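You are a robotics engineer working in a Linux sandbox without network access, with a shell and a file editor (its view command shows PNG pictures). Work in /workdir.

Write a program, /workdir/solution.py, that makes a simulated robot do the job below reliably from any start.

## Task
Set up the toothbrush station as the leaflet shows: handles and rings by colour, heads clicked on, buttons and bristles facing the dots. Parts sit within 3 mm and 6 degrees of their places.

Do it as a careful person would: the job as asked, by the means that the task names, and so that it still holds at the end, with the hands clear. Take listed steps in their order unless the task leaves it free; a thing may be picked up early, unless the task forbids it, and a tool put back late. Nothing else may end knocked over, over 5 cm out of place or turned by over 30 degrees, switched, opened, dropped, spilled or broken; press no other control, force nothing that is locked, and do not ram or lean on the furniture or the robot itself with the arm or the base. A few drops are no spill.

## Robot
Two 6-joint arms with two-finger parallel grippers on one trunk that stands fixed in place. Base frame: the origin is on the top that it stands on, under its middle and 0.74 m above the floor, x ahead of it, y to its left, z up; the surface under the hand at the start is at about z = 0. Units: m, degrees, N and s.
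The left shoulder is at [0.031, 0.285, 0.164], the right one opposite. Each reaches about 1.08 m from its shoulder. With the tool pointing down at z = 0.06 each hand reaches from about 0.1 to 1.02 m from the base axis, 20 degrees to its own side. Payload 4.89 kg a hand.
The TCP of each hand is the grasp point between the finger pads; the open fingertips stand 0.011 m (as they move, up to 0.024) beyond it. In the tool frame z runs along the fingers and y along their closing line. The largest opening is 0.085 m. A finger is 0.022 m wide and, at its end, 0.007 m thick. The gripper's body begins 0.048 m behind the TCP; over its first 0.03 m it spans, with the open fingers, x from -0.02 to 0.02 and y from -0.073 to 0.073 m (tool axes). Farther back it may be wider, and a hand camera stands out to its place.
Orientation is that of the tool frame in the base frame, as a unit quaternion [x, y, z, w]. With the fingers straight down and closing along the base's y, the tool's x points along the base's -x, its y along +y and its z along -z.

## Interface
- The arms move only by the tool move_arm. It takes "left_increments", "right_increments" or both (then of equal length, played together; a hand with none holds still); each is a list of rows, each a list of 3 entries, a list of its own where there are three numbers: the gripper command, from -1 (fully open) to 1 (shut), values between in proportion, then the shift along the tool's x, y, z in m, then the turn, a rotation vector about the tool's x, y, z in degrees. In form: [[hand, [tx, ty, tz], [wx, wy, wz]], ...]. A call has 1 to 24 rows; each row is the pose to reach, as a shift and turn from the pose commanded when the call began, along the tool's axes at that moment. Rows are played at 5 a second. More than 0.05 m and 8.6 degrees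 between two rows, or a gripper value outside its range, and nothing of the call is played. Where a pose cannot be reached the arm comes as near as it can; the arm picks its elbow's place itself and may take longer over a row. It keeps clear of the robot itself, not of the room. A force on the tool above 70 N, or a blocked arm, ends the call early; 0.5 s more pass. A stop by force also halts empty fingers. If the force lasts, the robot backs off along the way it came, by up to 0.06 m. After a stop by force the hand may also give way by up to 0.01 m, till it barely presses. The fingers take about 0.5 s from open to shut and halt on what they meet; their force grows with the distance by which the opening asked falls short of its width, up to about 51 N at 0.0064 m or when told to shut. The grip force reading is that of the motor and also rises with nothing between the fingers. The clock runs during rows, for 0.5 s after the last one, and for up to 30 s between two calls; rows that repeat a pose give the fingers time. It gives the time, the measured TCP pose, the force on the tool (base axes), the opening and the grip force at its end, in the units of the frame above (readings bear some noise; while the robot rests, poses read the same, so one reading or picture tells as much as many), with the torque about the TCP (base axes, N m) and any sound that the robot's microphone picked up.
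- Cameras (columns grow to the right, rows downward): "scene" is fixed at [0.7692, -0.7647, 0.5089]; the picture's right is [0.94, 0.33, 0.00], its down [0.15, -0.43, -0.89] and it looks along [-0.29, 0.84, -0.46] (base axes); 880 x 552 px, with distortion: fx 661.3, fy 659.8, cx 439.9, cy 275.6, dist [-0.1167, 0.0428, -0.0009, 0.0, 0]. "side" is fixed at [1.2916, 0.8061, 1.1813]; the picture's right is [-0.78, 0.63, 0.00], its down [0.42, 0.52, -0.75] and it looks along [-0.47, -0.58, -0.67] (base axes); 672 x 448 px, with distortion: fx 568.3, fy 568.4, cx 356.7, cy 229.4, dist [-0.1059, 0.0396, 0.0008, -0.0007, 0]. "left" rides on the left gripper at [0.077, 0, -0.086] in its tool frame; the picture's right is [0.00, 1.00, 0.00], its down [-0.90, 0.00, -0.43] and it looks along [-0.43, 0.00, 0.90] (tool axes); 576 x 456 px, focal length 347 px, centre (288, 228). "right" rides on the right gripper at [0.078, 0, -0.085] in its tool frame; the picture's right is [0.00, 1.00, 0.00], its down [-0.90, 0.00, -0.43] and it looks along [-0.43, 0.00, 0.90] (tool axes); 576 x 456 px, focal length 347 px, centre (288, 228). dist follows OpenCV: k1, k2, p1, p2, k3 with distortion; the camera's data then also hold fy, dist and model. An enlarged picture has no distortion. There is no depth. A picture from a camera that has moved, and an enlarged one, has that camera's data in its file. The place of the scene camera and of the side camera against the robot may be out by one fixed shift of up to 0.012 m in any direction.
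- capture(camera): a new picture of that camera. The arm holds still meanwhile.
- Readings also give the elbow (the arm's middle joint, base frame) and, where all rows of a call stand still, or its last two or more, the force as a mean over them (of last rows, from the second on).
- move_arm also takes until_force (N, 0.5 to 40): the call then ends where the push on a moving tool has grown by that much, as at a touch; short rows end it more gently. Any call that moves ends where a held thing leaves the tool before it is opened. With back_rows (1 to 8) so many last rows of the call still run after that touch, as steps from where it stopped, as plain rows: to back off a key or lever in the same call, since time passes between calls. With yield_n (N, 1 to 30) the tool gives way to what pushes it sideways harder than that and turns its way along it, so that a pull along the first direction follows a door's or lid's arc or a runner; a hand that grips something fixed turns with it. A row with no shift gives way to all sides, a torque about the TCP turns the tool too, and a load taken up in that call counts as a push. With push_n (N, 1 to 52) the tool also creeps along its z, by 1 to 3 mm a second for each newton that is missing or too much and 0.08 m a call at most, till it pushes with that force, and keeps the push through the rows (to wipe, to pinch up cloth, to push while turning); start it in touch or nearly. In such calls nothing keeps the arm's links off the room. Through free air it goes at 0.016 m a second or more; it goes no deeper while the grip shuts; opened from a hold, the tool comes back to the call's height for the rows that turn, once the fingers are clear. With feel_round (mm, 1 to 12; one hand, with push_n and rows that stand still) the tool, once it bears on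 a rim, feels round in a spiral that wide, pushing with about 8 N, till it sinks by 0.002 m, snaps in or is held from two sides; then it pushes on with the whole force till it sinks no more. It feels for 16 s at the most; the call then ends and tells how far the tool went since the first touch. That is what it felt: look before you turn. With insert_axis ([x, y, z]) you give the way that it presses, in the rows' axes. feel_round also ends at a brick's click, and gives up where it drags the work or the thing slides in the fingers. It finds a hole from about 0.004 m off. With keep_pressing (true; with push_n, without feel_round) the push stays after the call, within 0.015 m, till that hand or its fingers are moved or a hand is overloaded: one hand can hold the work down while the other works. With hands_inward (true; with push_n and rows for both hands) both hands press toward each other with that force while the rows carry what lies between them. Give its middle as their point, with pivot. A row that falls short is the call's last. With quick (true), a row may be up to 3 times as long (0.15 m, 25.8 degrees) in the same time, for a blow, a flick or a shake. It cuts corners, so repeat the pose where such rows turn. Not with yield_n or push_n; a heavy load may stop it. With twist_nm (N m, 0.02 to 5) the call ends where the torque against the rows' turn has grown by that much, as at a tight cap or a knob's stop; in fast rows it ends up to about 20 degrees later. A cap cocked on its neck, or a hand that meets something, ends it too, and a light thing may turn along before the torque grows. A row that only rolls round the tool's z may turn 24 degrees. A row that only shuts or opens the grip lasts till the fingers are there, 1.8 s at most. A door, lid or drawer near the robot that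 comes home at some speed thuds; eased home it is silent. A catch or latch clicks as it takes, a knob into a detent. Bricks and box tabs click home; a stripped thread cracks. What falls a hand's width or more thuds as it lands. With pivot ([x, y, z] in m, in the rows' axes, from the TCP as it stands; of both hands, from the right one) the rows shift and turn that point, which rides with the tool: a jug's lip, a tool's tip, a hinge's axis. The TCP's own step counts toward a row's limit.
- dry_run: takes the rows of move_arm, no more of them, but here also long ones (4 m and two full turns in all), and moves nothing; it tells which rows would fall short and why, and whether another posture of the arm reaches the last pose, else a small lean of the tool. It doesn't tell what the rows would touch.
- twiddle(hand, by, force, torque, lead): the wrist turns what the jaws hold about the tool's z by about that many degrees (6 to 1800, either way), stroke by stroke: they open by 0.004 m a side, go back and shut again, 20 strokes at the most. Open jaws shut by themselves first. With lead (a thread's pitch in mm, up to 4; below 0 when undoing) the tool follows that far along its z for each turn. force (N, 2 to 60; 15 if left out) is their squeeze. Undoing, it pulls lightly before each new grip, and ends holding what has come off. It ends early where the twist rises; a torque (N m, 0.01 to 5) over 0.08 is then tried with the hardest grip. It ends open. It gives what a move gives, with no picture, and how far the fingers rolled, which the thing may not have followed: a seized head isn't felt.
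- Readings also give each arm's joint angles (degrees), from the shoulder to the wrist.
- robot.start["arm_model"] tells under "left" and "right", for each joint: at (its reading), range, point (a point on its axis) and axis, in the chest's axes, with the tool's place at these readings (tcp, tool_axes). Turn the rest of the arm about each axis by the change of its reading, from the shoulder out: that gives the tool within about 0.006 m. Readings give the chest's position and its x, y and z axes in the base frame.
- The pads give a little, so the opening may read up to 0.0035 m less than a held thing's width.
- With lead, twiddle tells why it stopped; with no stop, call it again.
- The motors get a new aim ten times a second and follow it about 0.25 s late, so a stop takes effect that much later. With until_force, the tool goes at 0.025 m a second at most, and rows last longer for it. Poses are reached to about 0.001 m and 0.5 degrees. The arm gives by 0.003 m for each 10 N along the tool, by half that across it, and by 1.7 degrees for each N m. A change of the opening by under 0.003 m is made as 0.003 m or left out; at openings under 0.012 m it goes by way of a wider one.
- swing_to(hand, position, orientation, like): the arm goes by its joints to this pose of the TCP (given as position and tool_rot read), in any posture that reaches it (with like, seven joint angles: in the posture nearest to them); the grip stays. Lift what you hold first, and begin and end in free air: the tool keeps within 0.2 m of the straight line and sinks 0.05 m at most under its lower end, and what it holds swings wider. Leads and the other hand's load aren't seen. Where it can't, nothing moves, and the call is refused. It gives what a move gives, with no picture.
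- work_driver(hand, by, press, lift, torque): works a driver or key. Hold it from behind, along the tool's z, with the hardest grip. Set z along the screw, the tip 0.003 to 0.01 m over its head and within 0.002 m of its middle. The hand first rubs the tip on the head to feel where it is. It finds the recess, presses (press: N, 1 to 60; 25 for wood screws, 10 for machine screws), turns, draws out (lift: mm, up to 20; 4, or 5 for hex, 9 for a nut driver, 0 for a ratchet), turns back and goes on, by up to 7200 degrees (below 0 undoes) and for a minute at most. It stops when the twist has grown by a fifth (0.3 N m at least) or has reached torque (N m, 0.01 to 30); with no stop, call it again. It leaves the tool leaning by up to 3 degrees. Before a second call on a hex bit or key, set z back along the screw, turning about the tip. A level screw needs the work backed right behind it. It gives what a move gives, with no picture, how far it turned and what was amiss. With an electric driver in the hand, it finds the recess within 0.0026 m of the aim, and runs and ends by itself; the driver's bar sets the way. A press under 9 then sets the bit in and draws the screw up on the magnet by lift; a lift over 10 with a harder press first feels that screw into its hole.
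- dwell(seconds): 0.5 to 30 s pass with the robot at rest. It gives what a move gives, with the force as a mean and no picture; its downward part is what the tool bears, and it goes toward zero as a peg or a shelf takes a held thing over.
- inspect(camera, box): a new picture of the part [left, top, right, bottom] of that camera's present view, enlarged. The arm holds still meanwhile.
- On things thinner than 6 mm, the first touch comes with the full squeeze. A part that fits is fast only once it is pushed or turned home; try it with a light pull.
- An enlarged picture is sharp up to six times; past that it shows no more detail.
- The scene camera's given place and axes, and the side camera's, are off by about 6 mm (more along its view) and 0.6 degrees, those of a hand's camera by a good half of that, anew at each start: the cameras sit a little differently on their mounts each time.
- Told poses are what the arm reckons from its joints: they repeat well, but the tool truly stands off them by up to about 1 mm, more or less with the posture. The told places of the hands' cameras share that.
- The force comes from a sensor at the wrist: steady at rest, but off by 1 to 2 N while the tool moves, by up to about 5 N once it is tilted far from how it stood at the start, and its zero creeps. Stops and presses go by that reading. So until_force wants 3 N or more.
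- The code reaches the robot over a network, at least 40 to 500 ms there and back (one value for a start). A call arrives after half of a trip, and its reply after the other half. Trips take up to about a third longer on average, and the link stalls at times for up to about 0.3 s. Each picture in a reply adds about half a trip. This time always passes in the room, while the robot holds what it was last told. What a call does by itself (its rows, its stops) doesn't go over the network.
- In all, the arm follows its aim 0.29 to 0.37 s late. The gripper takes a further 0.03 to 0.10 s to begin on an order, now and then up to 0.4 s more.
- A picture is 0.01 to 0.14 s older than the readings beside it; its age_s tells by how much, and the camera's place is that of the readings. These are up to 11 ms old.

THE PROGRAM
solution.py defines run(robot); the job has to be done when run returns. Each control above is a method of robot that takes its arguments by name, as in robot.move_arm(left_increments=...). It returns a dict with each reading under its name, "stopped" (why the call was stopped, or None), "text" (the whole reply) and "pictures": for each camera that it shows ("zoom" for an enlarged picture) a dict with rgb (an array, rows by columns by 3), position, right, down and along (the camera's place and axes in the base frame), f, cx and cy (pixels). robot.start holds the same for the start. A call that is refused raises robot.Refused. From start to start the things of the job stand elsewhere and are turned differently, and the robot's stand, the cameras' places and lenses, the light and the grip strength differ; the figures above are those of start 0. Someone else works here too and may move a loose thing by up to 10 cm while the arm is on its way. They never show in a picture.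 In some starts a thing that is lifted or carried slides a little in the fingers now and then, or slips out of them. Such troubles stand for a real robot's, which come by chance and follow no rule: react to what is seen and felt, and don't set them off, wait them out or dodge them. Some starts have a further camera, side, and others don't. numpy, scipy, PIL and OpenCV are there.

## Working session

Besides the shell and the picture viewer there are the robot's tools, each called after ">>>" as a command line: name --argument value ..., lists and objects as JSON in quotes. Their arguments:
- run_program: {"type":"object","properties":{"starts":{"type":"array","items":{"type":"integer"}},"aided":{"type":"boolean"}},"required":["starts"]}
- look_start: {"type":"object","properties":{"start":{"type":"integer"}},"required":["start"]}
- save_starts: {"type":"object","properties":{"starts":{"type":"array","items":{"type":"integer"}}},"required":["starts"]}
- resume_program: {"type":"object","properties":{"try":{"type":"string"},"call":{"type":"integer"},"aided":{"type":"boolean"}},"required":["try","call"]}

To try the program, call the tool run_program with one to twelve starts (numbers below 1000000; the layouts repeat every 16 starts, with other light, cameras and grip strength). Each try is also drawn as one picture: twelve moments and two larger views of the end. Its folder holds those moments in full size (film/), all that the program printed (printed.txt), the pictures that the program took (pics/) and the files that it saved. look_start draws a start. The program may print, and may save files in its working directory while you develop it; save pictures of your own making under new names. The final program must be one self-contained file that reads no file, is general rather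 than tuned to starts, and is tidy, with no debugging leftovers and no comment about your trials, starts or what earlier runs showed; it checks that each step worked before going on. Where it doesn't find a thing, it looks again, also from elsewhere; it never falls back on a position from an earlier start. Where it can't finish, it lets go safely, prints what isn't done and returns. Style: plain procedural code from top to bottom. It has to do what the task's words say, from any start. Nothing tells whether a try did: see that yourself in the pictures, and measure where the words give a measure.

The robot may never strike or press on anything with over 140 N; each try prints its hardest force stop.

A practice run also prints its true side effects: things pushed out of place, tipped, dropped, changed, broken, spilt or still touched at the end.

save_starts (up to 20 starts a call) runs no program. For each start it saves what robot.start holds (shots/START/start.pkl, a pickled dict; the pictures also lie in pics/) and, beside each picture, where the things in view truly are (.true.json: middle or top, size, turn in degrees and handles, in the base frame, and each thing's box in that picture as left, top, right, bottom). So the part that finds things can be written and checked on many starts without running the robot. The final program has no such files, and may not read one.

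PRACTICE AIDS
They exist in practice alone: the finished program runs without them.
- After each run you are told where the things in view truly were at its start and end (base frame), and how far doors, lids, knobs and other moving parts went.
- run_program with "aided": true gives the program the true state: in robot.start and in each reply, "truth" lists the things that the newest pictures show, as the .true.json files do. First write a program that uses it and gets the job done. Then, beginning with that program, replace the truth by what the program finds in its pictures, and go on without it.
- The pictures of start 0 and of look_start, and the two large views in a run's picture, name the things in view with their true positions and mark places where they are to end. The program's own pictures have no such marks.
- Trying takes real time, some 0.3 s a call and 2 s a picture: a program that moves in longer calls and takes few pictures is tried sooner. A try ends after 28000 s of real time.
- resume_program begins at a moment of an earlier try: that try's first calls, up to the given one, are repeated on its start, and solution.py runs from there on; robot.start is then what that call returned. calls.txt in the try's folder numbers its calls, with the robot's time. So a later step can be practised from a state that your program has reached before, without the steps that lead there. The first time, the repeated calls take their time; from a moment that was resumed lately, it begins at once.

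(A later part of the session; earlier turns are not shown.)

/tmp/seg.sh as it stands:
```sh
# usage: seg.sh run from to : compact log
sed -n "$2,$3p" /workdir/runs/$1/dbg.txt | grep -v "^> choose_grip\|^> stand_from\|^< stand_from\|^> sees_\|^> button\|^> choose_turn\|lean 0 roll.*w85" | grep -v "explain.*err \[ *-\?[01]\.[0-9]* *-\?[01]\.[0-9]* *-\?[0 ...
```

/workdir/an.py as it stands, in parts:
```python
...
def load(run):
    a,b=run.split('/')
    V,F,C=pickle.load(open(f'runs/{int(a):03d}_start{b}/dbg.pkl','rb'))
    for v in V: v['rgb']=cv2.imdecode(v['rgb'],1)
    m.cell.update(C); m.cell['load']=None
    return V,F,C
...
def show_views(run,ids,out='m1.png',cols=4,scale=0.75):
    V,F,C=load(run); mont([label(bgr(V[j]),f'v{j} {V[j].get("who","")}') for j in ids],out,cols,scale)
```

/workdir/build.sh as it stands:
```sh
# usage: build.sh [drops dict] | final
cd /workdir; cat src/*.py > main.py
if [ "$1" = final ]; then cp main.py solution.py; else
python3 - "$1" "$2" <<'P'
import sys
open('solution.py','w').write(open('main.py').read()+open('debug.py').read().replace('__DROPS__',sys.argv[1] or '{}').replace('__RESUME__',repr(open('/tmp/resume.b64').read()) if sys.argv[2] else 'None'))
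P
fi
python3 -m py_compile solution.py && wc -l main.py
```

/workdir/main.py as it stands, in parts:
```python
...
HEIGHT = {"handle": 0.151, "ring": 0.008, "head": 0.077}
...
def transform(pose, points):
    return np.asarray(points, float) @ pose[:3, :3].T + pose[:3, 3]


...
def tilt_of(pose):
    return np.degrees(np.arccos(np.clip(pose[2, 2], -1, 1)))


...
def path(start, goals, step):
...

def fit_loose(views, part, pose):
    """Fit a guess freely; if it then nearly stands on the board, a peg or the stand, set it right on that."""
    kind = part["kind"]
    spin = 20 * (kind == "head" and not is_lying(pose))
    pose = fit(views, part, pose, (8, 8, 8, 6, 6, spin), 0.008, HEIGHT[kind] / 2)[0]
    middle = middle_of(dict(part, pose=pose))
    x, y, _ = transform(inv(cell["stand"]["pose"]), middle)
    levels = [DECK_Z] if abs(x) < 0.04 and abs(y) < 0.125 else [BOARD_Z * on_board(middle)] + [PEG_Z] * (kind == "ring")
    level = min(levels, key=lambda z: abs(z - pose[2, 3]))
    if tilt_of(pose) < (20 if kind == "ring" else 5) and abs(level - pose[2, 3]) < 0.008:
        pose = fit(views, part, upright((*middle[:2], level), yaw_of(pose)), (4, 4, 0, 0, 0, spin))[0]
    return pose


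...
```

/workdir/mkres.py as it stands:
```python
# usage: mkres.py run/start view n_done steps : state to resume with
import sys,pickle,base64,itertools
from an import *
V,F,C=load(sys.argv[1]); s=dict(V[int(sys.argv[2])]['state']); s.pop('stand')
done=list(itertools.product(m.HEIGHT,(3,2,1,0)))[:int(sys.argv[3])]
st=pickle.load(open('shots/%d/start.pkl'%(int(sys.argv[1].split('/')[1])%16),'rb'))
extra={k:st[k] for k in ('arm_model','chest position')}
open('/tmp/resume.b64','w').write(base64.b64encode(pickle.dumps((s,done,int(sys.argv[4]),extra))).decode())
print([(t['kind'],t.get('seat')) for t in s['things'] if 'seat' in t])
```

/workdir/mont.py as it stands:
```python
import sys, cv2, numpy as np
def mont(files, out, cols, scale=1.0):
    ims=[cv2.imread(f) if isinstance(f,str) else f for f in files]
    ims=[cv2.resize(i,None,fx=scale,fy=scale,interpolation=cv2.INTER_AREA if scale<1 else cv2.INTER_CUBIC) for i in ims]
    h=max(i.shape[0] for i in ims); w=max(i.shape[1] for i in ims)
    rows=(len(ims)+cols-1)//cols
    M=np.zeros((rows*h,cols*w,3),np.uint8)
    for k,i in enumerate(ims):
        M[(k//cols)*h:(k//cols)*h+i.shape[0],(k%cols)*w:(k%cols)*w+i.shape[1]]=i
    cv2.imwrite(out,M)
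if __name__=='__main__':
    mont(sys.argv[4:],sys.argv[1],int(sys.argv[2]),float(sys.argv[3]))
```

```bash
cd /workdir; bash /tmp/seg.sh 021_start23 1 200 190 | tail -60; python3 - <<'P'
from an import *
V,F,C=load('17/21')
for v in V[42:52]: print(v['id'],v['who'],[(t['kind'],t.get('seat')) for t in v['state']['things'] if 'seat' in t or t['kind']=='ring'])
P
```

```text
> let_go cpu 0
  t458 [514.4 -63.1 389.9] lean 0 roll -65 sw 25 F[-1.1, 0.0, 0.2] w60.4  
  t460 [514.6 -63.6 349.8] lean 0 roll -65 sw 25 F[-1.1, 0.1, 0.7] w60.4  
> do_step ring 2 2 cpu 0
> survey 180 cpu 0
  explain v4 ring yellow n=225 score=0.51 [484.7 -34.7 14.0] yaw 1.2 tilt 0.0 | err [0.7 0.3 6. ] dyaw 0.2 tilt 0
  explain v3 ring yellow n=196 score=0.51 [484.7 -34.7 14.0] yaw 1.2 tilt 0.0 | err [0.7 0.3 6. ] dyaw 0.2 tilt 0
  explain v2 ring yellow n=180 score=0.51 [484.7 -34.7 14.0] yaw 1.2 tilt 0.0 | err [0.7 0.3 6. ] dyaw 0.2 tilt 0
  explain v1 ring yellow n=168 score=0.51 [484.7 -34.7 14.0] yaw 1.2 tilt 0.0 | err [0.7 0.3 6. ] dyaw 0.2 tilt 0
  explain v0 ring yellow n=154 score=0.51 [484.7 -34.7 14.0] yaw 1.2 tilt 0.0 | err [0.7 0.3 6. ] dyaw 0.2 tilt 0
> finish_ring 2 cpu 4
  fit#29 sees_handle v[5] handle yellow q=0.95 [539.9 -34.2 24.0] yaw 1.5 tilt 0.2 d=[ 0.  -0.3  0. ] r=[-0.  0. -0.] | err [ 0.  -0.  -0.5] dyaw 0.5 tilt 0
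< sees_handle True
< finish_ring False
> look_closer cpu 4
< look_closer 
> pick cpu 4
< choose_grip [4.4 -0.0 28.2] yaw -0.0 tilt 156.0
  t506 [479.9 -35.   58.3] lean 24 roll 31 sw 34 F[-1.0, -0.9, -0.2] w30.4  
  best#32 pick v[8] ring yellow q=0.90 [484.3 -34.7 8.0] yaw -178.8 tilt 0.0 d=[ 0.2 -0.4  0. ] r=[0. 0. 0.] | err [0.3 0.3 0. ] dyaw -179.8 tilt 0 [0.9]
  t508 [479.9 -35.   58.5] lean 24 roll 31 sw 34 F[-1.2, -0.9, -0.1] w30.4  
> close_at cpu 5
  t510 [480.3 -34.7  36.7] lean 24 roll 31 sw 34 F[-1.0, -0.9, -0.3] w30.4 {'until_force': 6} 
  t511 [480.3 -34.7  36.7] lean 24 roll 31 sw 34 F[-1.4, -0.9, -0.4] w18.8  
< close_at True
  t513 [479.9 -35.   76.4] lean 24 roll 31 sw 34 F[-1.3, -0.8, -1.1] w18.8  
  best#33 check_hold v[9] ring yellow q=1.00 [484.3 -35.0 47.8] yaw -178.8 tilt 0.2 d=[-0.3  0.3  0.3] r=[-0.   0.3  0. ] | err [ 0.3 -0.  -0.2] dyaw -179.8 tilt 0 [1.0]
  fit#34 check_hold v[9] ring yellow q=1.00 [484.7 -35.0 47.5] yaw -178.8 tilt 0.1 d=[-0.7  0.3  0. ] r=[ 0. -0.  0.] | err [ 0.7 -0.  -0.5] dyaw -179.8 tilt 0
< pick True
> fit_on 2 cpu 5
< choose_turn -90
  t517 [454.9 -40.7  96.9] lean 24 roll -70 sw 19 F[-1.0, -0.7, -1.5] w18.8  
  t522 [539.9 -38.4 218.4] lean 24 roll -73 sw 17 F[-1.6, -0.4, -1.0] w18.8  
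  best#35 check_hold v[10] ring yellow q=0.98 [540.0 -33.7 189.3] yaw -88.7 tilt 0.8 d=[-0.4 -0.  -0.2] r=[0. 1. 0.] | err [ 0.   0.3 -0.7] dyaw -179.7 tilt 0 [0.98]
  fit#36 check_hold v[10] ring yellow q=0.99 [540.0 -34.0 189.5] yaw -88.7 tilt 0.2 d=[ 0. -0.  0.] r=[-0.  0.  0.] | err [ 0.  -0.  -0.5] dyaw -179.7 tilt 0
  fit#37 sees_handle v[10] handle yellow q=0.94 [539.8 -33.8 24.0] yaw 1.5 tilt 0.1 d=[-0.1  0.4  0. ] r=[ 0.1 -0.  -0. ] | err [-0.1  0.1 -0.5] dyaw 0.5 tilt 0
< sees_handle True
> goes_on cpu 5
  t524 [539.9 -38.4 190.7] lean 24 roll -73 sw 17 F[-1.2, -0.8, -1.2] w18.8 {'until_force': 5} 
  t527 [540.2 -38.4 177.5] lean 24 roll -73 sw 17 F[-1.3, -0.7, -0.9] w18.8 {'until_force': 4} ['TOUCH
< goes_on True
  t528 [540.2 -38.4 177.5] lean 24 roll -73 sw 17 F[-1.5, -0.4, -0.9] w33.5  
  t530 [540.  -38.4 280.1] lean 24 roll -73 sw 17 F[-1.6, -0.9, -1.6] w33.5  
> finish_ring 2 cpu 5
  fit#38 sees_handle v[11] ringed yellow q=0.80 [539.8 -33.9 24.0] yaw 1.5 tilt 0.1 d=[ 0.  -0.1  0. ] r=[-0.1 -0.  -0. ] | err [-0.1  0.2 -0.5] dyaw 0.5 tilt 0
< sees_handle True
> finish_handle 2 cpu 5
  fit#39 sees_handle v[12] ringed yellow q=0.80 [539.9 -33.9 24.0] yaw 1.5 tilt 0.1 d=[0.1 0.  0. ] r=[ 0. -0. -0.] | err [ 0.   0.2 -0.5] dyaw 0.5 tilt 0
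< sees_handle True
  fit#40 button_angle v[12] button yellow q=0.72 [539.9 -33.9 23.6] yaw 1.2 tilt 0.1 d=[0.  0.  1.6] r=[-0.   0.  -0.4] | err [ 0.   0.2 -0.9] dyaw 0.2 tilt 0
< button_angle -0.053249131287032014
< finish_handle True
< finish_ring True
mount [ 1.92  2.4  -0.06] [-0.34  0.28  0.17] [0.9754618  0.99714935 1.029408  ] 0.19020434
cpu 5.175259901
42 pick [('handle', 0), ('handle', 1), ('handle', 2), ('handle', 3), ('ring', None), ('ring', None), ('ring', None), ('ring', None)]
43 fit_on [('handle', 0), ('handle', 1), ('handle', 2), ('handle', 3), ('ring', None), ('ring', None), ('ring', None), ('ring', None)]
44 front_view [('handle', 0), ('handle', 1), ('handle', 2), ('ringed', 3), ('ring', None), ('ring', None), ('ring', None)]
45 front_view [('handle', 0), ('handle', 1), ('handle', 2), ('ringed', 3), ('ring', None), ('ring', None), ('ring', None)]
46 pick [('handle', 0), ('handle', 1), ('handle', 2), ('ringed', 3), ('ring', None), ('ring', None), ('ring', None)]
47 pick [('handle', 0), ('handle', 1), ('handle', 2), ('ringed', 3), ('ring', None), ('ring', None), ('ring', None)]
48 survey [('handle', 0), ('handle', 1), ('handle', 2), ('ringed', 3), ('ring', None), ('ring', None)]
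49 survey [('handle', 0), ('handle', 1), ('handle', 2), ('ringed', 3), ('ring', None), ('ring', None)]
50 survey [('handle', 0), ('handle', 1), ('handle', 2), ('ringed', 3), ('ring', None), ('ring', None)]
51 survey [('handle', 0), ('handle', 1), ('handle', 2), ('ringed', 3), ('ring', None), ('ring', None)]
```

```bash
cd /workdir; python3 mkres.py 17/21 48 5 1; bash build.sh '{}' 1
```

```text
[('handle', 0), ('handle', 1), ('handle', 2), ('ringed', 3)]
1478 main.py
```

>>> resume_program --try "017_start21" --call 214 --aided true

```text
start 21: the program ran to its end; ended at 1744 s after 561 calls; force stops 0; side effects: none; picture: runs/022_start21/film.png
truly, at the start (base frame, m): charging stand middle [0.542, -0.086, 0.025], turned 91.0 degrees; toothbrush handle middle [0.55, -0.375, 0.084], turned 116.0 degrees; marker ring middle [0.397, -0.116, 0.018], turned 91.0 degrees; toothbrush handle middle [0.44, -0.377, 0.084], turned 51.0 degrees; marker ring middle [0.396, -0.004, 0.018], turned 91.0 degrees; toothbrush handle middle [0.549, -0.3, 0.084], turned 91.0 degrees; marker ring middle [0.398, -0.172, 0.018], turned 91.0 degrees; toothbrush handle middle [0.439, -0.302, 0.084], turned 146.0 degrees; marker ring middle [0.396, -0.06, 0.018], turned 91.0 degrees; brush head middle [0.561, 0.115, 0.047], turned 91.0 degrees; brush head middle [0.561, 0.19, 0.047], turned 91.0 degrees; brush head middle [0.461, 0.114, 0.047], turned 91.0 degrees; brush head middle [0.461, 0.189, 0.047], turned 91.0 degrees; blue work board middle [0.512, -0.086, 0.01], turned 91.0 degrees; leaflet middle [0.202, -0.104, 0.133], turned 90.0 degrees; peg middle [0.425, 0.4, 0.008], turned 80.0 degrees
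truly, at the end (base frame, m): charging stand middle [0.542, -0.085, 0.025], turned 91.0 degrees; toothbrush handle middle [0.537, -0.175, 0.1], turned 91.0 degrees; marker ring middle [0.397, -0.116, 0.018], turned 91.0 degrees; toothbrush handle middle [0.537, -0.116, 0.1], turned 92.0 degrees; marker ring middle [0.396, -0.004, 0.018], turned 91.0 degrees; toothbrush handle middle [0.536, -0.055, 0.1], turned 91.0 degrees; marker ring middle [0.535, -0.055, 0.153], turned 50.0 degrees; toothbrush handle middle [0.535, 0.005, 0.1], turned 91.0 degrees; marker ring middle [0.535, 0.004, 0.153], turned 91.0 degrees; brush head middle [0.561, 0.115, 0.047], turned 91.0 degrees; brush head middle [0.561, 0.19, 0.047], turned 91.0 degrees; brush head middle [0.461, 0.114, 0.047], turned 91.0 degrees; brush head middle [0.461, 0.189, 0.047], turned 91.0 degrees; blue work board middle [0.512, -0.086, 0.01], turned 91.0 degrees; peg middle [0.425, 0.4, 0.008], turned 80.0 degrees; peg tray middle [0.31, 0.41, 0.015], turned 90.0 degrees
The ring of the yellow brush: it can't be brought to stand.
The ring of the yellow brush: it can't be brought to stand.
The ring of the yellow brush: it can't be brought to stand.
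The ring of the yellow brush: it can't be brought to stand.
The ring of the yellow brush: it doesn't go on.
PRACTICE CAP
```

```bash
cd /workdir; wc -l runs/022_start21/dbg.txt; bash /tmp/seg.sh 022_start21 1 140 175
```

```text
912 runs/022_start21/dbg.txt
> let_go cpu 1
  t461 [510.6 -85.7 390.2] lean 0 roll -69 sw 23 F[-0.5, -0.1, 0.0] w60.1  
  t463 [511.2 -85.4 350.4] lean 0 roll -69 sw 23 F[-0.3, 0.1, 0.6] w59.6  
> do_step ring 2 2 cpu 1
> survey 180 cpu 1
  explain v4 ring yellow n=297 score=0.76 [408.8 -170.9 14.0] yaw 0.5 tilt 0.0 | err [0.8 0.1 1. ] dyaw -7.5 tilt 45
> finish_ring 2 cpu 3
  fit#17 sees_handle v[5] handle yellow q=0.96 [535.7 -56.1 24.0] yaw 0.8 tilt 0.2 d=[-0.  -0.1  0. ] r=[-0. -0. -0.] | err [-0.2  0.1 -0.5] dyaw -0.2 tilt 0
< sees_handle True
< finish_ring False
> look_closer cpu 3
  explain v7 ring yellow n=7893 score=0.83 [408.9 -171.3 14.0] yaw 0.2 tilt 0.0 | err [ 0.9 -0.3  1. ] dyaw -7.8 tilt 45
< look_closer 
> pick cpu 4
< choose_grip [0.0 -0.0 25.9] yaw -0.0 tilt 180.0
  t507 [ 408.8 -170.9   62.3] lean 0 roll 2 sw 17 F[-0.2, 0.0, 0.5] w34.4  
  best#20 pick v[8] ring yellow q=0.18 [411.0 -171.4 14.0] yaw -164.5 tilt 0.0 d=[-2.   0.7  0. ] r=[ 0.  0. -0.] | err [ 3.  -0.4  1. ] dyaw -172.5 tilt 45 [0.18]
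< pick False
> drag_clear cpu 4
  t513 [ 407.7 -169.6   88.9] lean 20 roll 51 sw 8 F[-0.2, 1.0, 0.9] w0.0  
  t516 [ 408.  -169.5   58.8] lean 20 roll 51 sw 8 F[0.1, 0.9, 0.5] w0.0 {'until_force': 5} 
  t517 [ 407.  -170.1   59. ] lean 20 roll 51 sw 8 F[0.1, 1.4, 1.1] w0.0  
  t518 [ 408.  -169.5   59. ] lean 20 roll 51 sw 8 F[-0.1, 1.5, 1.1] w0.0  
  t520 [ 407.2 -170.2   58.7] lean 20 roll 51 sw 8 F[0.1, 1.5, 0.7] w0.0  
  t521 [ 408.1 -169.4   58.9] lean 20 roll 51 sw 8 F[-0.1, 1.1, 0.6] w0.0  
  t523 [ 407.6 -169.8   51.5] lean 20 roll 51 sw 8 F[0.1, 0.7, 1.8] w0.0 {'until_force': 4} ['TOUCH
  t526 [ 442.5 -205.4   51.1] lean 20 roll 46 sw 3 F[-0.3, 1.5, 0.4] w0.0 {'until_force': 12} 
  t529 [ 442.4 -205.7  280.3] lean 20 roll 46 sw 3 F[0.0, 1.0, -0.1] w0.0  
< drag_clear True
> look_closer cpu 4
  t532 [ 442.9 -125.   280.6] lean 0 roll 111 sw 21 F[-0.3, -0.2, 0.8] w84.8  
  t538 [ 445.1 -282.9  279.6] lean 0 roll -82 sw 0 F[-0.2, 0.5, 0.3] w84.8  
  t539 [ 444.4 -290.   279.4] lean 0 roll -91 sw -1 F[-0.5, 0.3, 0.3] w84.8  
  explain v9 ring yellow n=8310 score=0.80 [408.7 -171.5 14.0] yaw 0.4 tilt 0.0 | err [ 0.7 -0.5  1. ] dyaw -7.6 tilt 45
< look_closer 
> pick cpu 4
< choose_grip [0.0 -0.0 25.9] yaw -0.0 tilt 180.0
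  t544 [ 408.6 -172.2   62.6] lean 0 roll 2 sw 17 F[0.1, -0.2, 0.8] w34.0  
  best#23 pick v[11] ring yellow q=0.21 [410.7 -171.2 14.0] yaw -164.5 tilt 0.0 d=[-2.1  0.3  0. ] r=[ 0.  0. -0.] | err [ 2.7 -0.2  1. ] dyaw -172.5 tilt 45 [0.21]
< pick False
> drag_clear cpu 4
  t550 [ 407.2 -170.    88.3] lean 20 roll 51 sw 8 F[-0.1, 1.0, 0.5] w0.0  
  t552 [ 407.  -169.9   58.5] lean 20 roll 51 sw 8 F[0.2, 1.2, 0.6] w0.0 {'until_force': 5} 
  t554 [ 407.2 -170.1   51.8] lean 20 roll 51 sw 8 F[-0.1, 0.8, 0.8] w0.0 {'until_force': 4} ['TOUCH
  t558 [ 442.3 -205.    51.4] lean 20 roll 46 sw 3 F[-0.5, 1.2, 0.9] w0.0 {'until_force': 12} 
  t560 [ 442.9 -205.2  279.9] lean 20 roll 46 sw 3 F[-0.1, 1.0, -0.2] w0.0  
< drag_clear True
> look_closer cpu 5
  t563 [ 443.2 -123.7  280.1] lean 0 roll 111 sw 22 F[-0.5, -0.4, 0.3] w84.8  
  t569 [ 445.1 -282.4  280. ] lean 0 roll -83 sw 0 F[-0.4, 0.5, 0.6] w84.8  
  t570 [ 445.2 -288.9  279.5] lean 0 roll -91 sw -0 F[-0.1, -0.2, 0.3] w84.8  
  explain v12 ring yellow n=8340 score=0.80 [408.8 -171.6 14.0] yaw 0.4 tilt 0.0 | err [ 0.8 -0.6  1. ] dyaw -7.6 tilt 45
< look_closer 
> pick cpu 5
< choose_grip [0.0 -0.0 25.9] yaw -0.0 tilt 180.0
  t575 [ 408.6 -172.1   63.1] lean 0 roll 2 sw 17 F[-0.7, 0.2, 0.5] w34.0  
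  best#26 pick v[14] ring yellow q=0.21 [411.1 -171.5 14.0] yaw -164.5 tilt 0.0 d=[-2.2  0.5  0. ] r=[ 0.  0. -0.] | err [ 3.1 -0.5  1. ] dyaw -172.5 tilt 45 [0.21]
< pick False
> drag_clear cpu 5
  t581 [ 407.1 -169.4   88.4] lean 20 roll 51 sw 8 F[-0.1, 0.6, 1.1] w0.0  
  t583 [ 407.3 -170.    58.5] lean 20 roll 51 sw 8 F[0.2, 1.2, 0.4] w0.0 {'until_force': 5} 
  t586 [ 407.9 -170.    51.4] lean 20 roll 51 sw 8 F[0.2, 0.8, 2.0] w0.0 {'until_force': 4} ['TOUCH
  t589 [ 442.5 -206.1   51.2] lean 20 roll 46 sw 3 F[-0.1, 1.3, 0.8] w0.0 {'until_force': 12} 
  t592 [ 442.1 -206.4  280. ] lean 20 roll 46 sw 3 F[0.0, 1.2, 0.0] w0.0  
< drag_clear True
> look_closer cpu 5
  t594 [ 442.5 -125.2  280. ] lean 0 roll 111 sw 22 F[-0.3, -0.2, 0.0] w84.8  
  t600 [ 443.9 -283.4  280.5] lean 0 roll -83 sw 0 F[-0.1, 0.2, -0.1] w84.8  
  t602 [ 443.9 -290.9  280.2] lean 0 roll -91 sw -1 F[-0.4, 0.4, 0.7] w84.8  
  explain v15 ring yellow n=8120 score=0.79 [408.8 -171.5 14.0] yaw 0.4 tilt 0.0 | err [ 0.8 -0.5  1. ] dyaw -7.6 tilt 45
< look_closer 
> pick cpu 6
< choose_grip [0.0 -0.0 25.9] yaw -0.0 tilt 180.0
  t606 [ 408.9 -172.    62.1] lean 1 roll 2 sw 17 F[-0.2, 0.2, 0.9] w34.0  
  best#29 pick v[17] ring yellow q=0.21 [411.0 -171.3 14.0] yaw -164.5 tilt 0.0 d=[-2.2  0.4  0. ] r=[ 0.  0. -0.] | err [ 3.  -0.3  1. ] dyaw -172.5 tilt 45 [0.21]
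< pick False
> drag_clear cpu 6
  t612 [ 407.2 -170.5   88.6] lean 20 roll 51 sw 8 F[0.0, 1.0, 1.0] w0.0  
  t615 [ 407.8 -170.1   58.2] lean 20 roll 51 sw 8 F[-0.5, 1.1, 0.9] w0.0 {'until_force': 5} 
  t616 [ 407.8 -170.1   58.2] lean 20 roll 51 sw 8 F[0.0, 0.8, 0.9] w0.0  
  t617 [ 407.8 -170.1   58.2] lean 20 roll 51 sw 8 F[-0.3, 0.9, 0.9] w0.0  
  t619 [ 406.7 -169.9   58.3] lean 20 roll 51 sw 8 F[-0.4, 0.7, 0.4] w0.0  
  t620 [ 406.7 -170.    58.2] lean 20 roll 51 sw 8 F[-0.2, 0.8, 0.8] w0.0  
  t622 [ 406.9 -170.2   51.8] lean 20 roll 51 sw 8 F[-0.4, 0.9, 1.3] w0.0 {'until_force': 4} ['TOUCH
  t625 [ 441.8 -205.7   51.7] lean 20 roll 46 sw 3 F[-0.2, 1.4, 0.9] w0.0 {'until_force': 12} 
  t628 [ 442.3 -205.7  280.3] lean 20 roll 46 sw 3 F[0.0, 0.5, 0.1] w0.0  
< drag_clear True
> look_closer cpu 6
  explain v18 ring yellow n=8280 score=0.80 [408.7 -171.6 14.0] yaw 0.4 tilt 0.0 | err [ 0.7 -0.6  1. ] dyaw -7.6 tilt 45
< look_closer 
> pick cpu 6
< choose_grip [0.0 -0.0 25.9] yaw -0.0 tilt 180.0
  t643 [ 408.4 -172.    62.1] lean 0 roll 2 sw 17 F[-0.1, 0.0, 0.8] w34.4  
  best#32 pick v[20] ring yellow q=0.19 [410.9 -171.4 14.0] yaw -164.5 tilt 0.0 d=[-2.2  0.4  0. ] r=[ 0.  0. -0.] | err [ 2.9 -0.4  1. ] dyaw -172.5 tilt 45 [0.19]
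< pick False
> drag_clear cpu 6
  t649 [ 407.4 -170.5   88.3] lean 20 roll 51 sw 8 F[-0.4, 0.6, 0.7] w0.0  
  t651 [ 407.5 -170.3   58.9] lean 20 roll 51 sw 8 F[-0.2, 0.8, 0.9] w0.0 {'until_force': 5} 
  t653 [ 408.  -170.7   51.3] lean 20 roll 51 sw 8 F[0.1, 0.8, 1.3] w0.0 {'until_force': 4} ['TOUCH
  t657 [ 442.8 -205.2   51.2] lean 20 roll 46 sw 3 F[-0.1, 0.9, 0.2] w0.0 {'until_force': 12} 
  t659 [ 441.3 -205.   280.2] lean 20 roll 46 sw 3 F[-0.4, 1.1, 0.3] w0.0  
< drag_clear True
> look_closer cpu 7
  explain v21 ring yellow n=8253 score=0.80 [408.7 -171.9 14.0] yaw 0.4 tilt 0.0 | err [ 0.7 -0.9  1. ] dyaw -7.6 tilt 45
< look_closer 
> pick cpu 7
< choose_grip [0.0 -0.0 25.9] yaw -0.0 tilt 180.0
  t674 [ 408.5 -171.8   61.6] lean 0 roll 2 sw 17 F[-0.2, 0.0, 0.4] w34.4  
```

View /workdir/runs/022_start21/film.png

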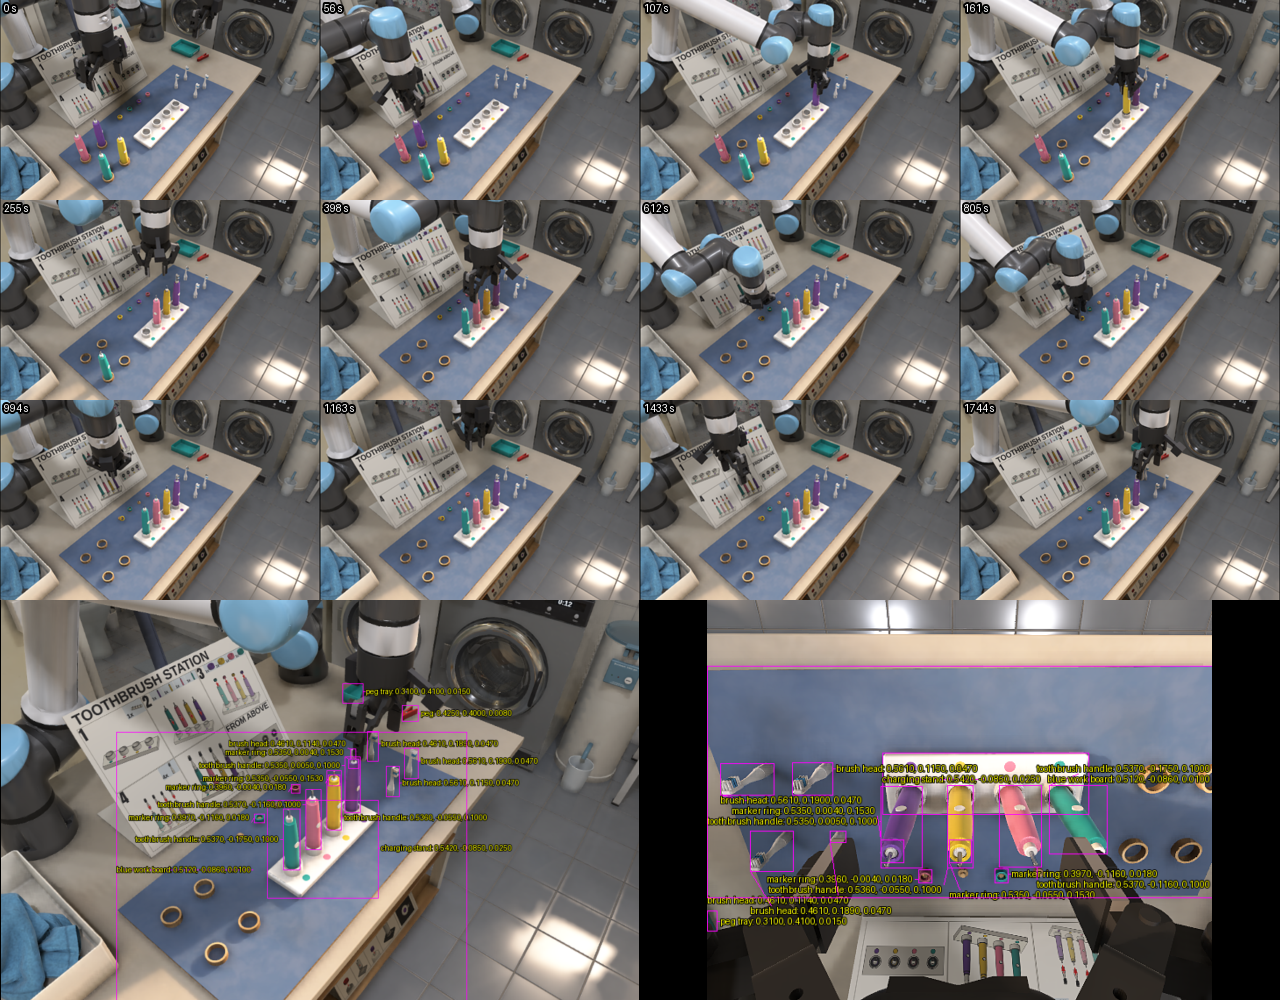

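```bash
cd /workdir; cat an.py; grep -n "FAIL\|LET GO\|close_at\|check_hold\|goes_on\|set_down" runs/022_start21/dbg.txt | cut -c1-200 | head -80
```

```text
import pickle, numpy as np, cv2, sys
import main as m
from mont import mont
def load(run):
    a,b=run.split('/')
    V,F,C=pickle.load(open(f'runs/{int(a):03d}_start{b}/dbg.pkl','rb'))
    for v in V: v['rgb']=cv2.imdecode(v['rgb'],1)
    m.cell.update(C); m.cell['load']=None
    return V,F,C
def state(v):
    s=v['state']; m.cell.update(s); m.cell['things']=list(s['things']); m.cell['stand']=m.cell['things'][0]; m.cell['load']=None
def same(part):
    """the thing in the present state that stands for this part"""
    c=[t for t in m.cell['things'] if t['kind']==part['kind'] and t['colour']==part['colour']]
    t=min(c,key=lambda t:np.linalg.norm(t['pose'][:3,3]-part['pose'][:3,3])) if c else None
    return t if t is not None and np.linalg.norm(t['pose'][:3,3]-part['pose'][:3,3])<0.03 else part
def bgr(v): return np.ascontiguousarray(v['rgb'][...,::-1])
def draw(v,kind,T,col=(0,0,255),im=None):
    im=bgr(v) if im is None else im
    for p in {'button':[m.BUTTON]}.get(kind) or m.PIECES[kind]:
        h=cv2.convexHull(m.project(v,m.transform(T,p)).astype(np.float32))
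        cv2.polylines(im,[np.round(h*16).astype(np.int32)],True,col,1,cv2.LINE_AA,4)
    return im
def label(im,t):
    cv2.putText(im,t,(4,18),0,0.6,(0,0,0),3); cv2.putText(im,t,(4,18),0,0.6,(255,255,255),1); return im
def show_fits(run,ids,out='m1.png',cols=4,scale=0.75):
    V,F,C=load(run); ims=[]
    for i in ids:
        who,vs,part,p0,slack,a,k,T,q=F[i]; kind=k.get('kind',part['kind'])
        for j in vs: ims.append(label(draw(V[j],kind,T),f'#{i} v{j} {who} {kind} q={q:.2f}'))
    mont(ims,out,cols,scale)
def show_views(run,ids,out='m1.png',cols=4,scale=0.75):
    V,F,C=load(run); mont([label(bgr(V[j]),f'v{j} {V[j].get("who","")}') for j in ids],out,cols,scale)
150:!! LET GO it can't be brought to stand
308:!! LET GO it can't be brought to stand
457:!! LET GO it can't be brought to stand
609:!! LET GO it can't be brought to stand
748:> close_at cpu 34
751:< close_at True
753:  best#175 check_hold v[120] ring yellow q=0.68 [407.5 -170.7 52.3] yaw -29.3 tilt 6.0 d=[-1.3  0.6 -0.8] r=[-0.  6. -0.] | err [-0.1  1.1 -0.7] dyaw -40.3 tilt 47 [0.68]
754:  fit#176 check_hold v[120] ring yellow q=0.68 [408.3 -171.1 53.1] yaw -29.3 tilt 0.0 d=[-0.4  0.6  0. ] r=[-0.  0.  0.] | err [0.3 0.9 0.1] dyaw -40.3 tilt 47
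761:  best#177 check_hold v[121] ring yellow q=0.73 [535.6 -54.5 188.9] yaw -89.4 tilt 4.1 d=[-0.6 -0.  -0.5] r=[-0.1  4.3  0. ] | err [ 0.5  0.3 -0.1] dyaw -40.4 tilt 47 [0.73]
762:  fit#178 check_hold v[121] ring yellow q=0.76 [535.5 -55.0 189.4] yaw -89.4 tilt 0.3 d=[-0.  -0.1 -0. ] r=[0. 0. 0.] | err [ 0.5 -0.   0.4] dyaw -40.4 tilt 47
766:> goes_on cpu 34
769:< goes_on False
771:  best#180 check_hold v[122] ring yellow q=0.71 [535.4 -54.6 189.3] yaw -89.4 tilt 4.7 d=[-0.8  0.  -0.8] r=[-0.1  4.7  0. ] | err [ 0.4  0.1 -0.7] dyaw -40.4 tilt 46 [0.71]
772:  fit#181 check_hold v[122] ring yellow q=0.71 [535.4 -55.4 190.1] yaw -89.4 tilt 0.3 d=[ 0. -0.  0.] r=[-0.  0. -0.] | err [ 0.4 -0.4  0.1] dyaw -40.4 tilt 46
776:> goes_on cpu 34
779:< goes_on False
781:  best#183 check_hold v[123] ring yellow q=0.74 [535.2 -54.9 189.1] yaw -89.4 tilt 4.7 d=[-0.9  0.1 -0.9] r=[-0.1  4.8  0. ] | err [0.2 0.8 0.1] dyaw -40.4 tilt 45 [0.74]
782:  fit#184 check_hold v[123] ring yellow q=0.75 [535.1 -55.7 190.0] yaw -89.4 tilt 0.3 d=[0. 0. 0.] r=[-0.  0.  0.] | err [0.1 0.3 1. ] dyaw -40.4 tilt 45
786:> goes_on cpu 34
790:< goes_on False
792:  best#186 check_hold v[124] ring yellow q=0.70 [536.1 -54.4 189.0] yaw -89.4 tilt 4.5 d=[-0.9  0.  -0.9] r=[-0.1  4.5  0. ] | err [ 0.2  0.3 -1. ] dyaw -40.4 tilt 45 [0.7]
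793:  fit#187 check_hold v[124] ring yellow q=0.70 [536.1 -55.2 190.0] yaw -89.4 tilt 0.4 d=[-0. -0.  0.] r=[ 0. -0. -0.] | err [ 0.1 -0.2 -0. ] dyaw -40.4 tilt 45
797:> goes_on cpu 34
800:< goes_on False
802:  best#189 check_hold v[125] ring yellow q=0.70 [534.9 -53.7 188.8] yaw -89.1 tilt 4.6 d=[-0.9  0.  -1. ] r=[-0.1  4.7 -0. ] | err [ 0.9  1.  -1.2] dyaw -41.1 tilt 45 [0.7]
803:  fit#190 check_hold v[125] ring yellow q=0.70 [534.9 -54.6 189.8] yaw -89.1 tilt 0.1 d=[ 0. -0.  0.] r=[ 0.  0. -0.] | err [ 0.8  0.4 -0.2] dyaw -41.1 tilt 45
807:> goes_on cpu 35
814:< goes_on False
816:  best#192 check_hold v[126] ring yellow q=0.72 [536.0 -53.3 188.8] yaw -89.6 tilt 4.4 d=[-1.   0.1 -1.1] r=[-0.1  4.5 -0. ] | err [ 1.   0.4 -1.2] dyaw -40.6 tilt 45 [0.72]
817:  fit#193 check_hold v[126] ring yellow q=0.68 [535.9 -54.2 189.9] yaw -89.6 tilt 0.1 d=[0. 0. 0.] r=[-0. -0. -0.] | err [ 0.9 -0.2 -0.1] dyaw -40.6 tilt 45
821:> goes_on cpu 35
824:< goes_on False
825:!! LET GO it doesn't go on
827:> set_down cpu 35
872:> close_at cpu 38
875:< close_at True
877:  best#217 check_hold v[136] ring yellow q=0.92 [448.6 60.6 47.7] yaw -89.3 tilt 0.8 d=[-0.6  0.7 -0.1] r=[ 0.1  0.9 -0. ] | err [ 0.6  0.5 -0.3] dyaw -49.3 tilt 0 [0.92]
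878:  fit#218 check_hold v[136] ring yellow q=0.93 [448.6 60.4 47.8] yaw -89.3 tilt 0.1 d=[-0.4  0.7  0. ] r=[-0. -0. -0.] | err [ 0.6  0.4 -0.2] dyaw -49.3 tilt 0
885:  best#219 check_hold v[137] ring yellow q=0.90 [536.2 -54.8 189.5] yaw -89.3 tilt 2.4 d=[-0.2 -0.  -0.1] r=[ 0.1  2.5 -0. ] | err [ 0.2  0.  -0.5] dyaw -49.3 tilt 0 [0.9]
886:  fit#220 check_hold v[137] ring yellow q=0.91 [536.2 -55.0 189.6] yaw -89.3 tilt 0.1 d=[-0. -0. -0.] r=[ 0.  0. -0.] | err [ 0.2  0.1 -0.4] dyaw -49.3 tilt 0
890:> goes_on cpu 38
893:< goes_on True
```

```bash
cd /workdir; python3 - <<'P'
from an import *
show_views('22/21',[6,7,8,119,120,121],cols=3,scale=0.7)
P
sed -n 735,760p runs/022_start21/dbg.txt | cut -c1-200; sed -n 825,872p runs/022_start21/dbg.txt | cut -c1-170
```

```text
< drag_clear True
> look_closer cpu 33
  t1587 [ 442.  -123.9  280.8] lean 0 roll 111 sw 22 F[-0.3, -0.2, 0.2] w85.3  
  t1593 [ 443.6 -282.9  279.9] lean 0 roll -83 sw 0 F[0.4, 0.2, 0.6] w85.3  
  t1594 [ 443.9 -289.5  280. ] lean 0 roll -91 sw -1 F[-0.3, 0.3, 0.3] w85.3  
  explain v117 ring yellow n=8458 score=0.80 [408.0 -172.2 14.0] yaw 0.5 tilt 0.0 | err [-0.  -0.2  1. ] dyaw -11.5 tilt 45
< look_closer 
> pick cpu 34
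> choose_grip cpu 34
< choose_grip [0.0 -0.0 25.9] yaw -0.0 tilt 180.0
  t1599 [ 407.7 -172.2   62.7] lean 0 roll -134 sw 17 F[0.4, -0.3, 0.3] w34.4  
  best#174 pick v[119] ring yellow q=0.69 [408.5 -171.6 14.0] yaw -29.4 tilt 0.0 d=[0.2 0.8 0. ] r=[ 0.  0. -0.] | err [0.5 0.4 1. ] dyaw -41.4 tilt 45 [0.69]
  t1600 [ 408.4 -171.6   63. ] lean 0 roll -134 sw 17 F[0.1, -0.3, 0.4] w34.4  
> close_at cpu 34
  t1603 [ 408.3 -171.6   39.8] lean 0 roll -134 sw 17 F[-0.2, 0.1, 0.8] w34.4 {'until_force': 6} 
  t1604 [ 408.1 -172.    40.3] lean 0 roll -134 sw 17 F[-0.8, -2.4, 2.3] w19.2  
< close_at True
  t1606 [ 408.5 -171.6   79.7] lean 0 roll -134 sw 17 F[0.0, -0.1, 0.0] w19.2  
  best#175 check_hold v[120] ring yellow q=0.68 [407.5 -170.7 52.3] yaw -29.3 tilt 6.0 d=[-1.3  0.6 -0.8] r=[-0.  6. -0.] | err [-0.1  1.1 -0.7] dyaw -40.3 tilt 47 [0.68]
  fit#176 check_hold v[120] ring yellow q=0.68 [408.3 -171.1 53.1] yaw -29.3 tilt 0.0 d=[-0.4  0.6  0. ] r=[-0.  0.  0.] | err [0.3 0.9 0.1] dyaw -40.3 tilt 47
< pick True
> fit_on 2 cpu 34
> choose_turn 2 ring cpu 34
< choose_turn -90
  t1610 [450.4 -56.9  99.7] lean 0 roll -62 sw 28 F[-0.1, -0.1, 0.1] w19.2  
  t1614 [534.8 -55.4 215.9] lean 0 roll -66 sw 25 F[-0.1, -0.3, -0.2] w19.2  
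!! LET GO it doesn't go on
> let_go cpu 35
> set_down cpu 35
  t1660 [447.7  52.8  77.2] lean 0 roll -52 sw 38 F[-0.2, -0.3, 0.5] w19.2  
  t1663 [447.7  52.9  45.6] lean 0 roll -52 sw 38 F[0.2, 0.0, 0.2] w19.2 {'until_force': 5} 
  t1664 [448.5  53.6  45.7] lean 0 roll -52 sw 38 F[-0.2, -0.2, 0.1] w19.2  
  t1666 [448.5  53.6  40.1] lean 0 roll -52 sw 38 F[-0.3, 0.2, 1.0] w19.2 {'until_force': 4} ['stopped in row 6 (right hand): the force on the tool changed by as much as 
  t1668 [448.5  53.6  40. ] lean 0 roll -52 sw 38 F[-0.1, 0.5, 0.4] w33.6  
  t1670 [448.3  53.8 280.2] lean 0 roll -52 sw 38 F[0.0, -0.1, 0.1] w33.6  
  t1671 [448.1  53.6 320.2] lean 0 roll -52 sw 38 F[-0.1, -0.1, -0.1] w33.6  
  t1673 [510.3 -86.1 349.9] lean 0 roll -52 sw 23 F[-0.3, 0.1, 0.2] w33.6  
> do_step ring 2 7 cpu 35
> survey 180 cpu 35
  t1677 [456.8 154.1 329.7] lean 0 roll 44 sw 44 F[-0.1, 0.0, 0.2] w84.8  
  t1679 [458.   34.  330.2] lean 0 roll 36 sw 36 F[0.3, 0.2, 0.0] w84.8  
  t1681 [459.  -86.2 330.2] lean 0 roll 25 sw 25 F[-0.4, 0.6, 0.2] w84.8  
  t1684 [ 459.9 -206.6  330. ] lean 0 roll 10 sw 11 F[-0.4, 0.3, 0.2] w84.8  
  t1686 [ 460.9 -325.8  330.4] lean 0 roll -6 sw -6 F[0.0, 0.4, 0.4] w84.8  
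> stand_from_dots cpu 35
< stand_from_dots [535.7 -85.7 24.0] yaw 0.7 tilt 0.0
  explain v127 ring teal n=292 score=0.69 [397.1 -116.1 14.0] yaw 0.7 tilt 0.0 | err [ 0.1 -0.1  0. ] dyaw -0.3 tilt 0
  explain v130 ring pink n=263 score=0.68 [395.9 -4.1 14.0] yaw 0.7 tilt 0.0 | err [-0.1 -0.1  0. ] dyaw -0.3 tilt 0
  explain v130 ring yellow n=223 score=0.64 [448.1 59.8 8.0] yaw 0.7 tilt 0.0 | err [ 0.1 -0.2  0. ] dyaw 40.7 tilt 0
  explain v129 head white n=639 score=0.78 [459.0 188.6 8.0] yaw 3.1 tilt 0.0 | err [ 0.  -0.3 -0.5] dyaw 2.1 tilt 0
  explain v129 head white n=594 score=0.81 [459.8 113.6 8.0] yaw 0.1 tilt 0.0 | err [ 0.8 -0.4 -0.5] dyaw -0.9 tilt 0
  explain v129 head white n=516 score=0.69 [559.3 190.0 8.0] yaw -40.8 tilt 0.0 | err [-0.2 -1.3 -0.5] dyaw -41.8 tilt 0
  explain v130 head white n=513 score=0.80 [559.9 114.5 8.0] yaw 1.8 tilt 0.0 | err [ 0.9 -0.4 -0.5] dyaw 0.8 tilt 0
> finish_ring 2 cpu 37
  t1694 [609.1 -65.7 283.3] lean 0 roll -152 sw 21 F[-0.5, -0.6, 0.2] w84.8  
  t1695 [615.  -54.5 281.2] lean 0 roll -159 sw 22 F[-0.1, -0.5, -0.1] w84.8  
> sees_handle 2 cpu 37
  fit#213 sees_handle v[132] handle yellow q=0.96 [535.8 -54.9 24.0] yaw 0.8 tilt 0.2 d=[ 0.  -0.2  0. ] r=[-0.  0.  0.] | err [-0.1  0.4 -0.5] dyaw -0.2 tilt 0
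< sees_handle True
< finish_ring False
> look_closer cpu 37
  t1701 [509.2  71.6 280.7] lean 0 roll 26 sw 36 F[-0.5, -0.3, -0.2] w84.8  
  t1705 [447.6 144.9 280.4] lean 0 roll 134 sw 44 F[0.2, -0.3, 0.2] w84.8  
  t1711 [449.1 -18.5 280. ] lean 0 roll -51 sw 32 F[0.0, 0.3, -0.2] w84.8  
  t1712 [448.6 -25.8 279.7] lean 0 roll -59 sw 31 F[0.0, 0.1, -0.3] w84.8  
  explain v134 ring yellow n=6685 score=0.72 [447.7 59.7 8.0] yaw 0.7 tilt 0.0 | err [-0.3 -0.3  0. ] dyaw 40.7 tilt 0
< look_closer 
> pick cpu 38
> choose_grip cpu 38
< choose_grip [0.0 -0.0 25.9] yaw -0.0 tilt 180.0
  t1716 [448.1  60.1  56.6] lean 0 roll -52 sw 39 F[0.0, 0.1, 0.6] w34.4  
  best#216 pick v[135] ring yellow q=0.92 [448.0 59.9 8.0] yaw -89.3 tilt 0.0 d=[-0.2  0.2  0. ] r=[0. 0. 0.] | err [-0.  -0.1  0. ] dyaw -49.3 tilt 0 [0.92]
  t1717 [448.   60.   56.8] lean 0 roll -52 sw 39 F[0.1, -0.1, 0.6] w34.4  
> close_at cpu 38
```

View /workdir/m1.png

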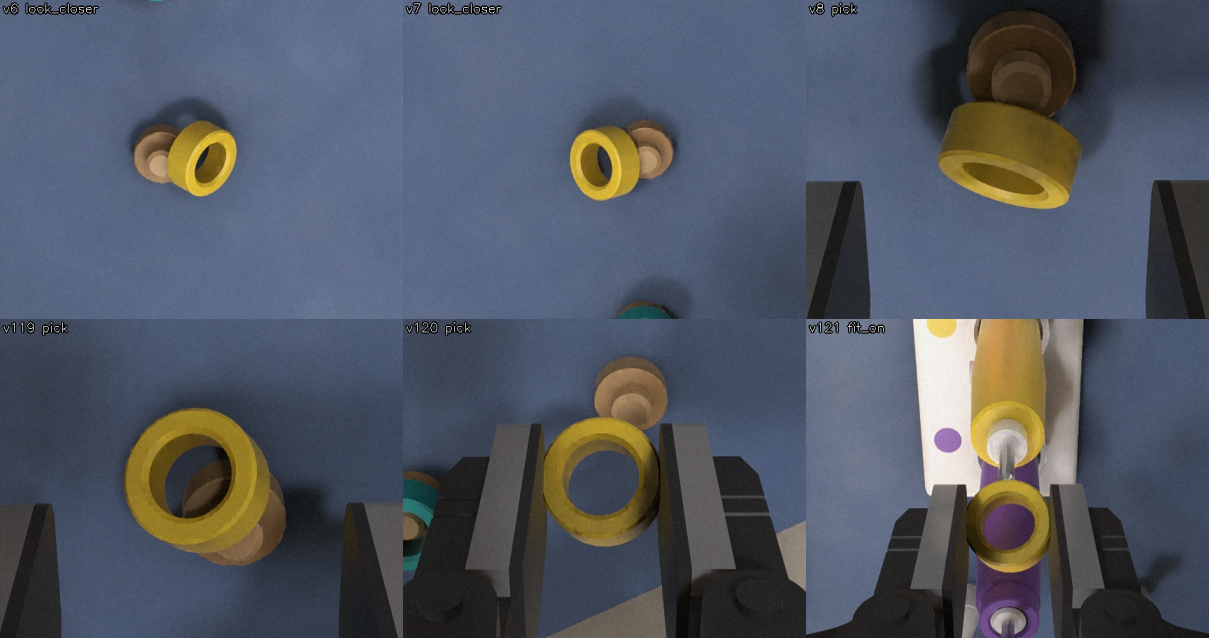

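```bash
cd /workdir; cat > /tmp/t1.py <<'P'
import sys; sys.path.insert(0,'/workdir')
from an import *
import glob,re,collections
# quality of the fits made in fit_loose, per kind and picture type, where the fit was right
res=collections.defaultdict(list)
for d in sorted(glob.glob('runs/01[567]_*')+glob.glob('runs/02[012]_*')):
    run=re.sub(r'runs/0*(\d+)_start',r'\1/',d)
    V,F,C=pickle.load(open(d+'/dbg.pkl','rb'))
    for who,vs,part,p0,slack,a,k,T,q in F:
        if who!='fit_loose': continue
        name={'handle':'toothbrush handle','ring':'marker ring','head':'brush head'}[part['kind']]
        ts=[t for j in vs for t in (V[j].get('truth') or []) if t['name']==name]
        if not ts: continue
        mid=m.transform(T,(0,0,m.HEIGHT[part['kind']]/2)); t=min(ts,key=lambda t:np.linalg.norm(t['centre']-mid))
        tl=m.tilt_of(T); tl=min(tl,180-tl); tt=min(t['tilt'],180-t['tilt'])
        ok=np.linalg.norm(t['centre']-mid)<0.004 and abs(tl-tt)<15
        res[part['kind'],V[vs[0]]['who'],'lying' if tt>20 else 'up',bool(ok)].append(q)
for k in sorted(res): print(k,len(res[k]),np.round(np.percentile(res[k],[0,5,25,50,95,100]),2))
P
python3 /tmp/t1.py
```

```text
('handle', 'look_closer', 'lying', False) 12 [0.   0.   0.03 0.04 0.09 0.09]
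('handle', 'look_closer', 'lying', True) 12 [0.83 0.86 0.91 0.93 0.96 0.97]
('handle', 'look_closer', 'up', True) 28 [0.54 0.65 0.77 0.85 0.95 0.96]
('handle', 'survey', 'lying', False) 31 [0.02 0.03 0.08 0.15 0.66 0.82]
('handle', 'survey', 'lying', True) 12 [0.71 0.71 0.71 0.85 0.94 0.94]
('handle', 'survey', 'up', False) 77 [0.03 0.04 0.07 0.2  0.83 0.83]
('handle', 'survey', 'up', True) 182 [0.44 0.48 0.68 0.73 0.89 0.91]
('head', 'look_closer', 'lying', False) 33 [0.   0.   0.02 0.09 0.22 0.22]
('head', 'look_closer', 'lying', True) 29 [0.8  0.82 0.85 0.85 0.99 0.99]
('head', 'look_closer', 'up', True) 74 [0.3  0.41 0.61 0.7  0.79 0.8 ]
('head', 'survey', 'lying', False) 63 [0.07 0.1  0.19 0.27 0.81 0.96]
('head', 'survey', 'lying', True) 38 [0.44 0.44 0.57 0.9  1.   1.  ]
('head', 'survey', 'up', False) 120 [0.22 0.29 0.41 0.46 0.53 0.92]
('head', 'survey', 'up', True) 867 [0.53 0.61 0.72 0.79 0.91 0.95]
('ring', 'look_closer', 'lying', False) 77 [0.31 0.38 0.41 0.53 0.72 0.75]
('ring', 'look_closer', 'lying', True) 1 [0.59 0.59 0.59 0.59 0.59 0.59]
('ring', 'look_closer', 'up', False) 1 [0.54 0.54 0.54 0.54 0.54 0.54]
('ring', 'look_closer', 'up', True) 84 [0.32 0.42 0.64 0.85 0.95 0.95]
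('ring', 'survey', 'lying', False) 39 [0.68 0.69 0.75 0.77 0.8  0.86]
('ring', 'survey', 'up', False) 616 [0.   0.   0.42 0.62 0.73 0.8 ]
('ring', 'survey', 'up', True) 587 [0.   0.47 0.61 0.68 0.82 0.95]
```

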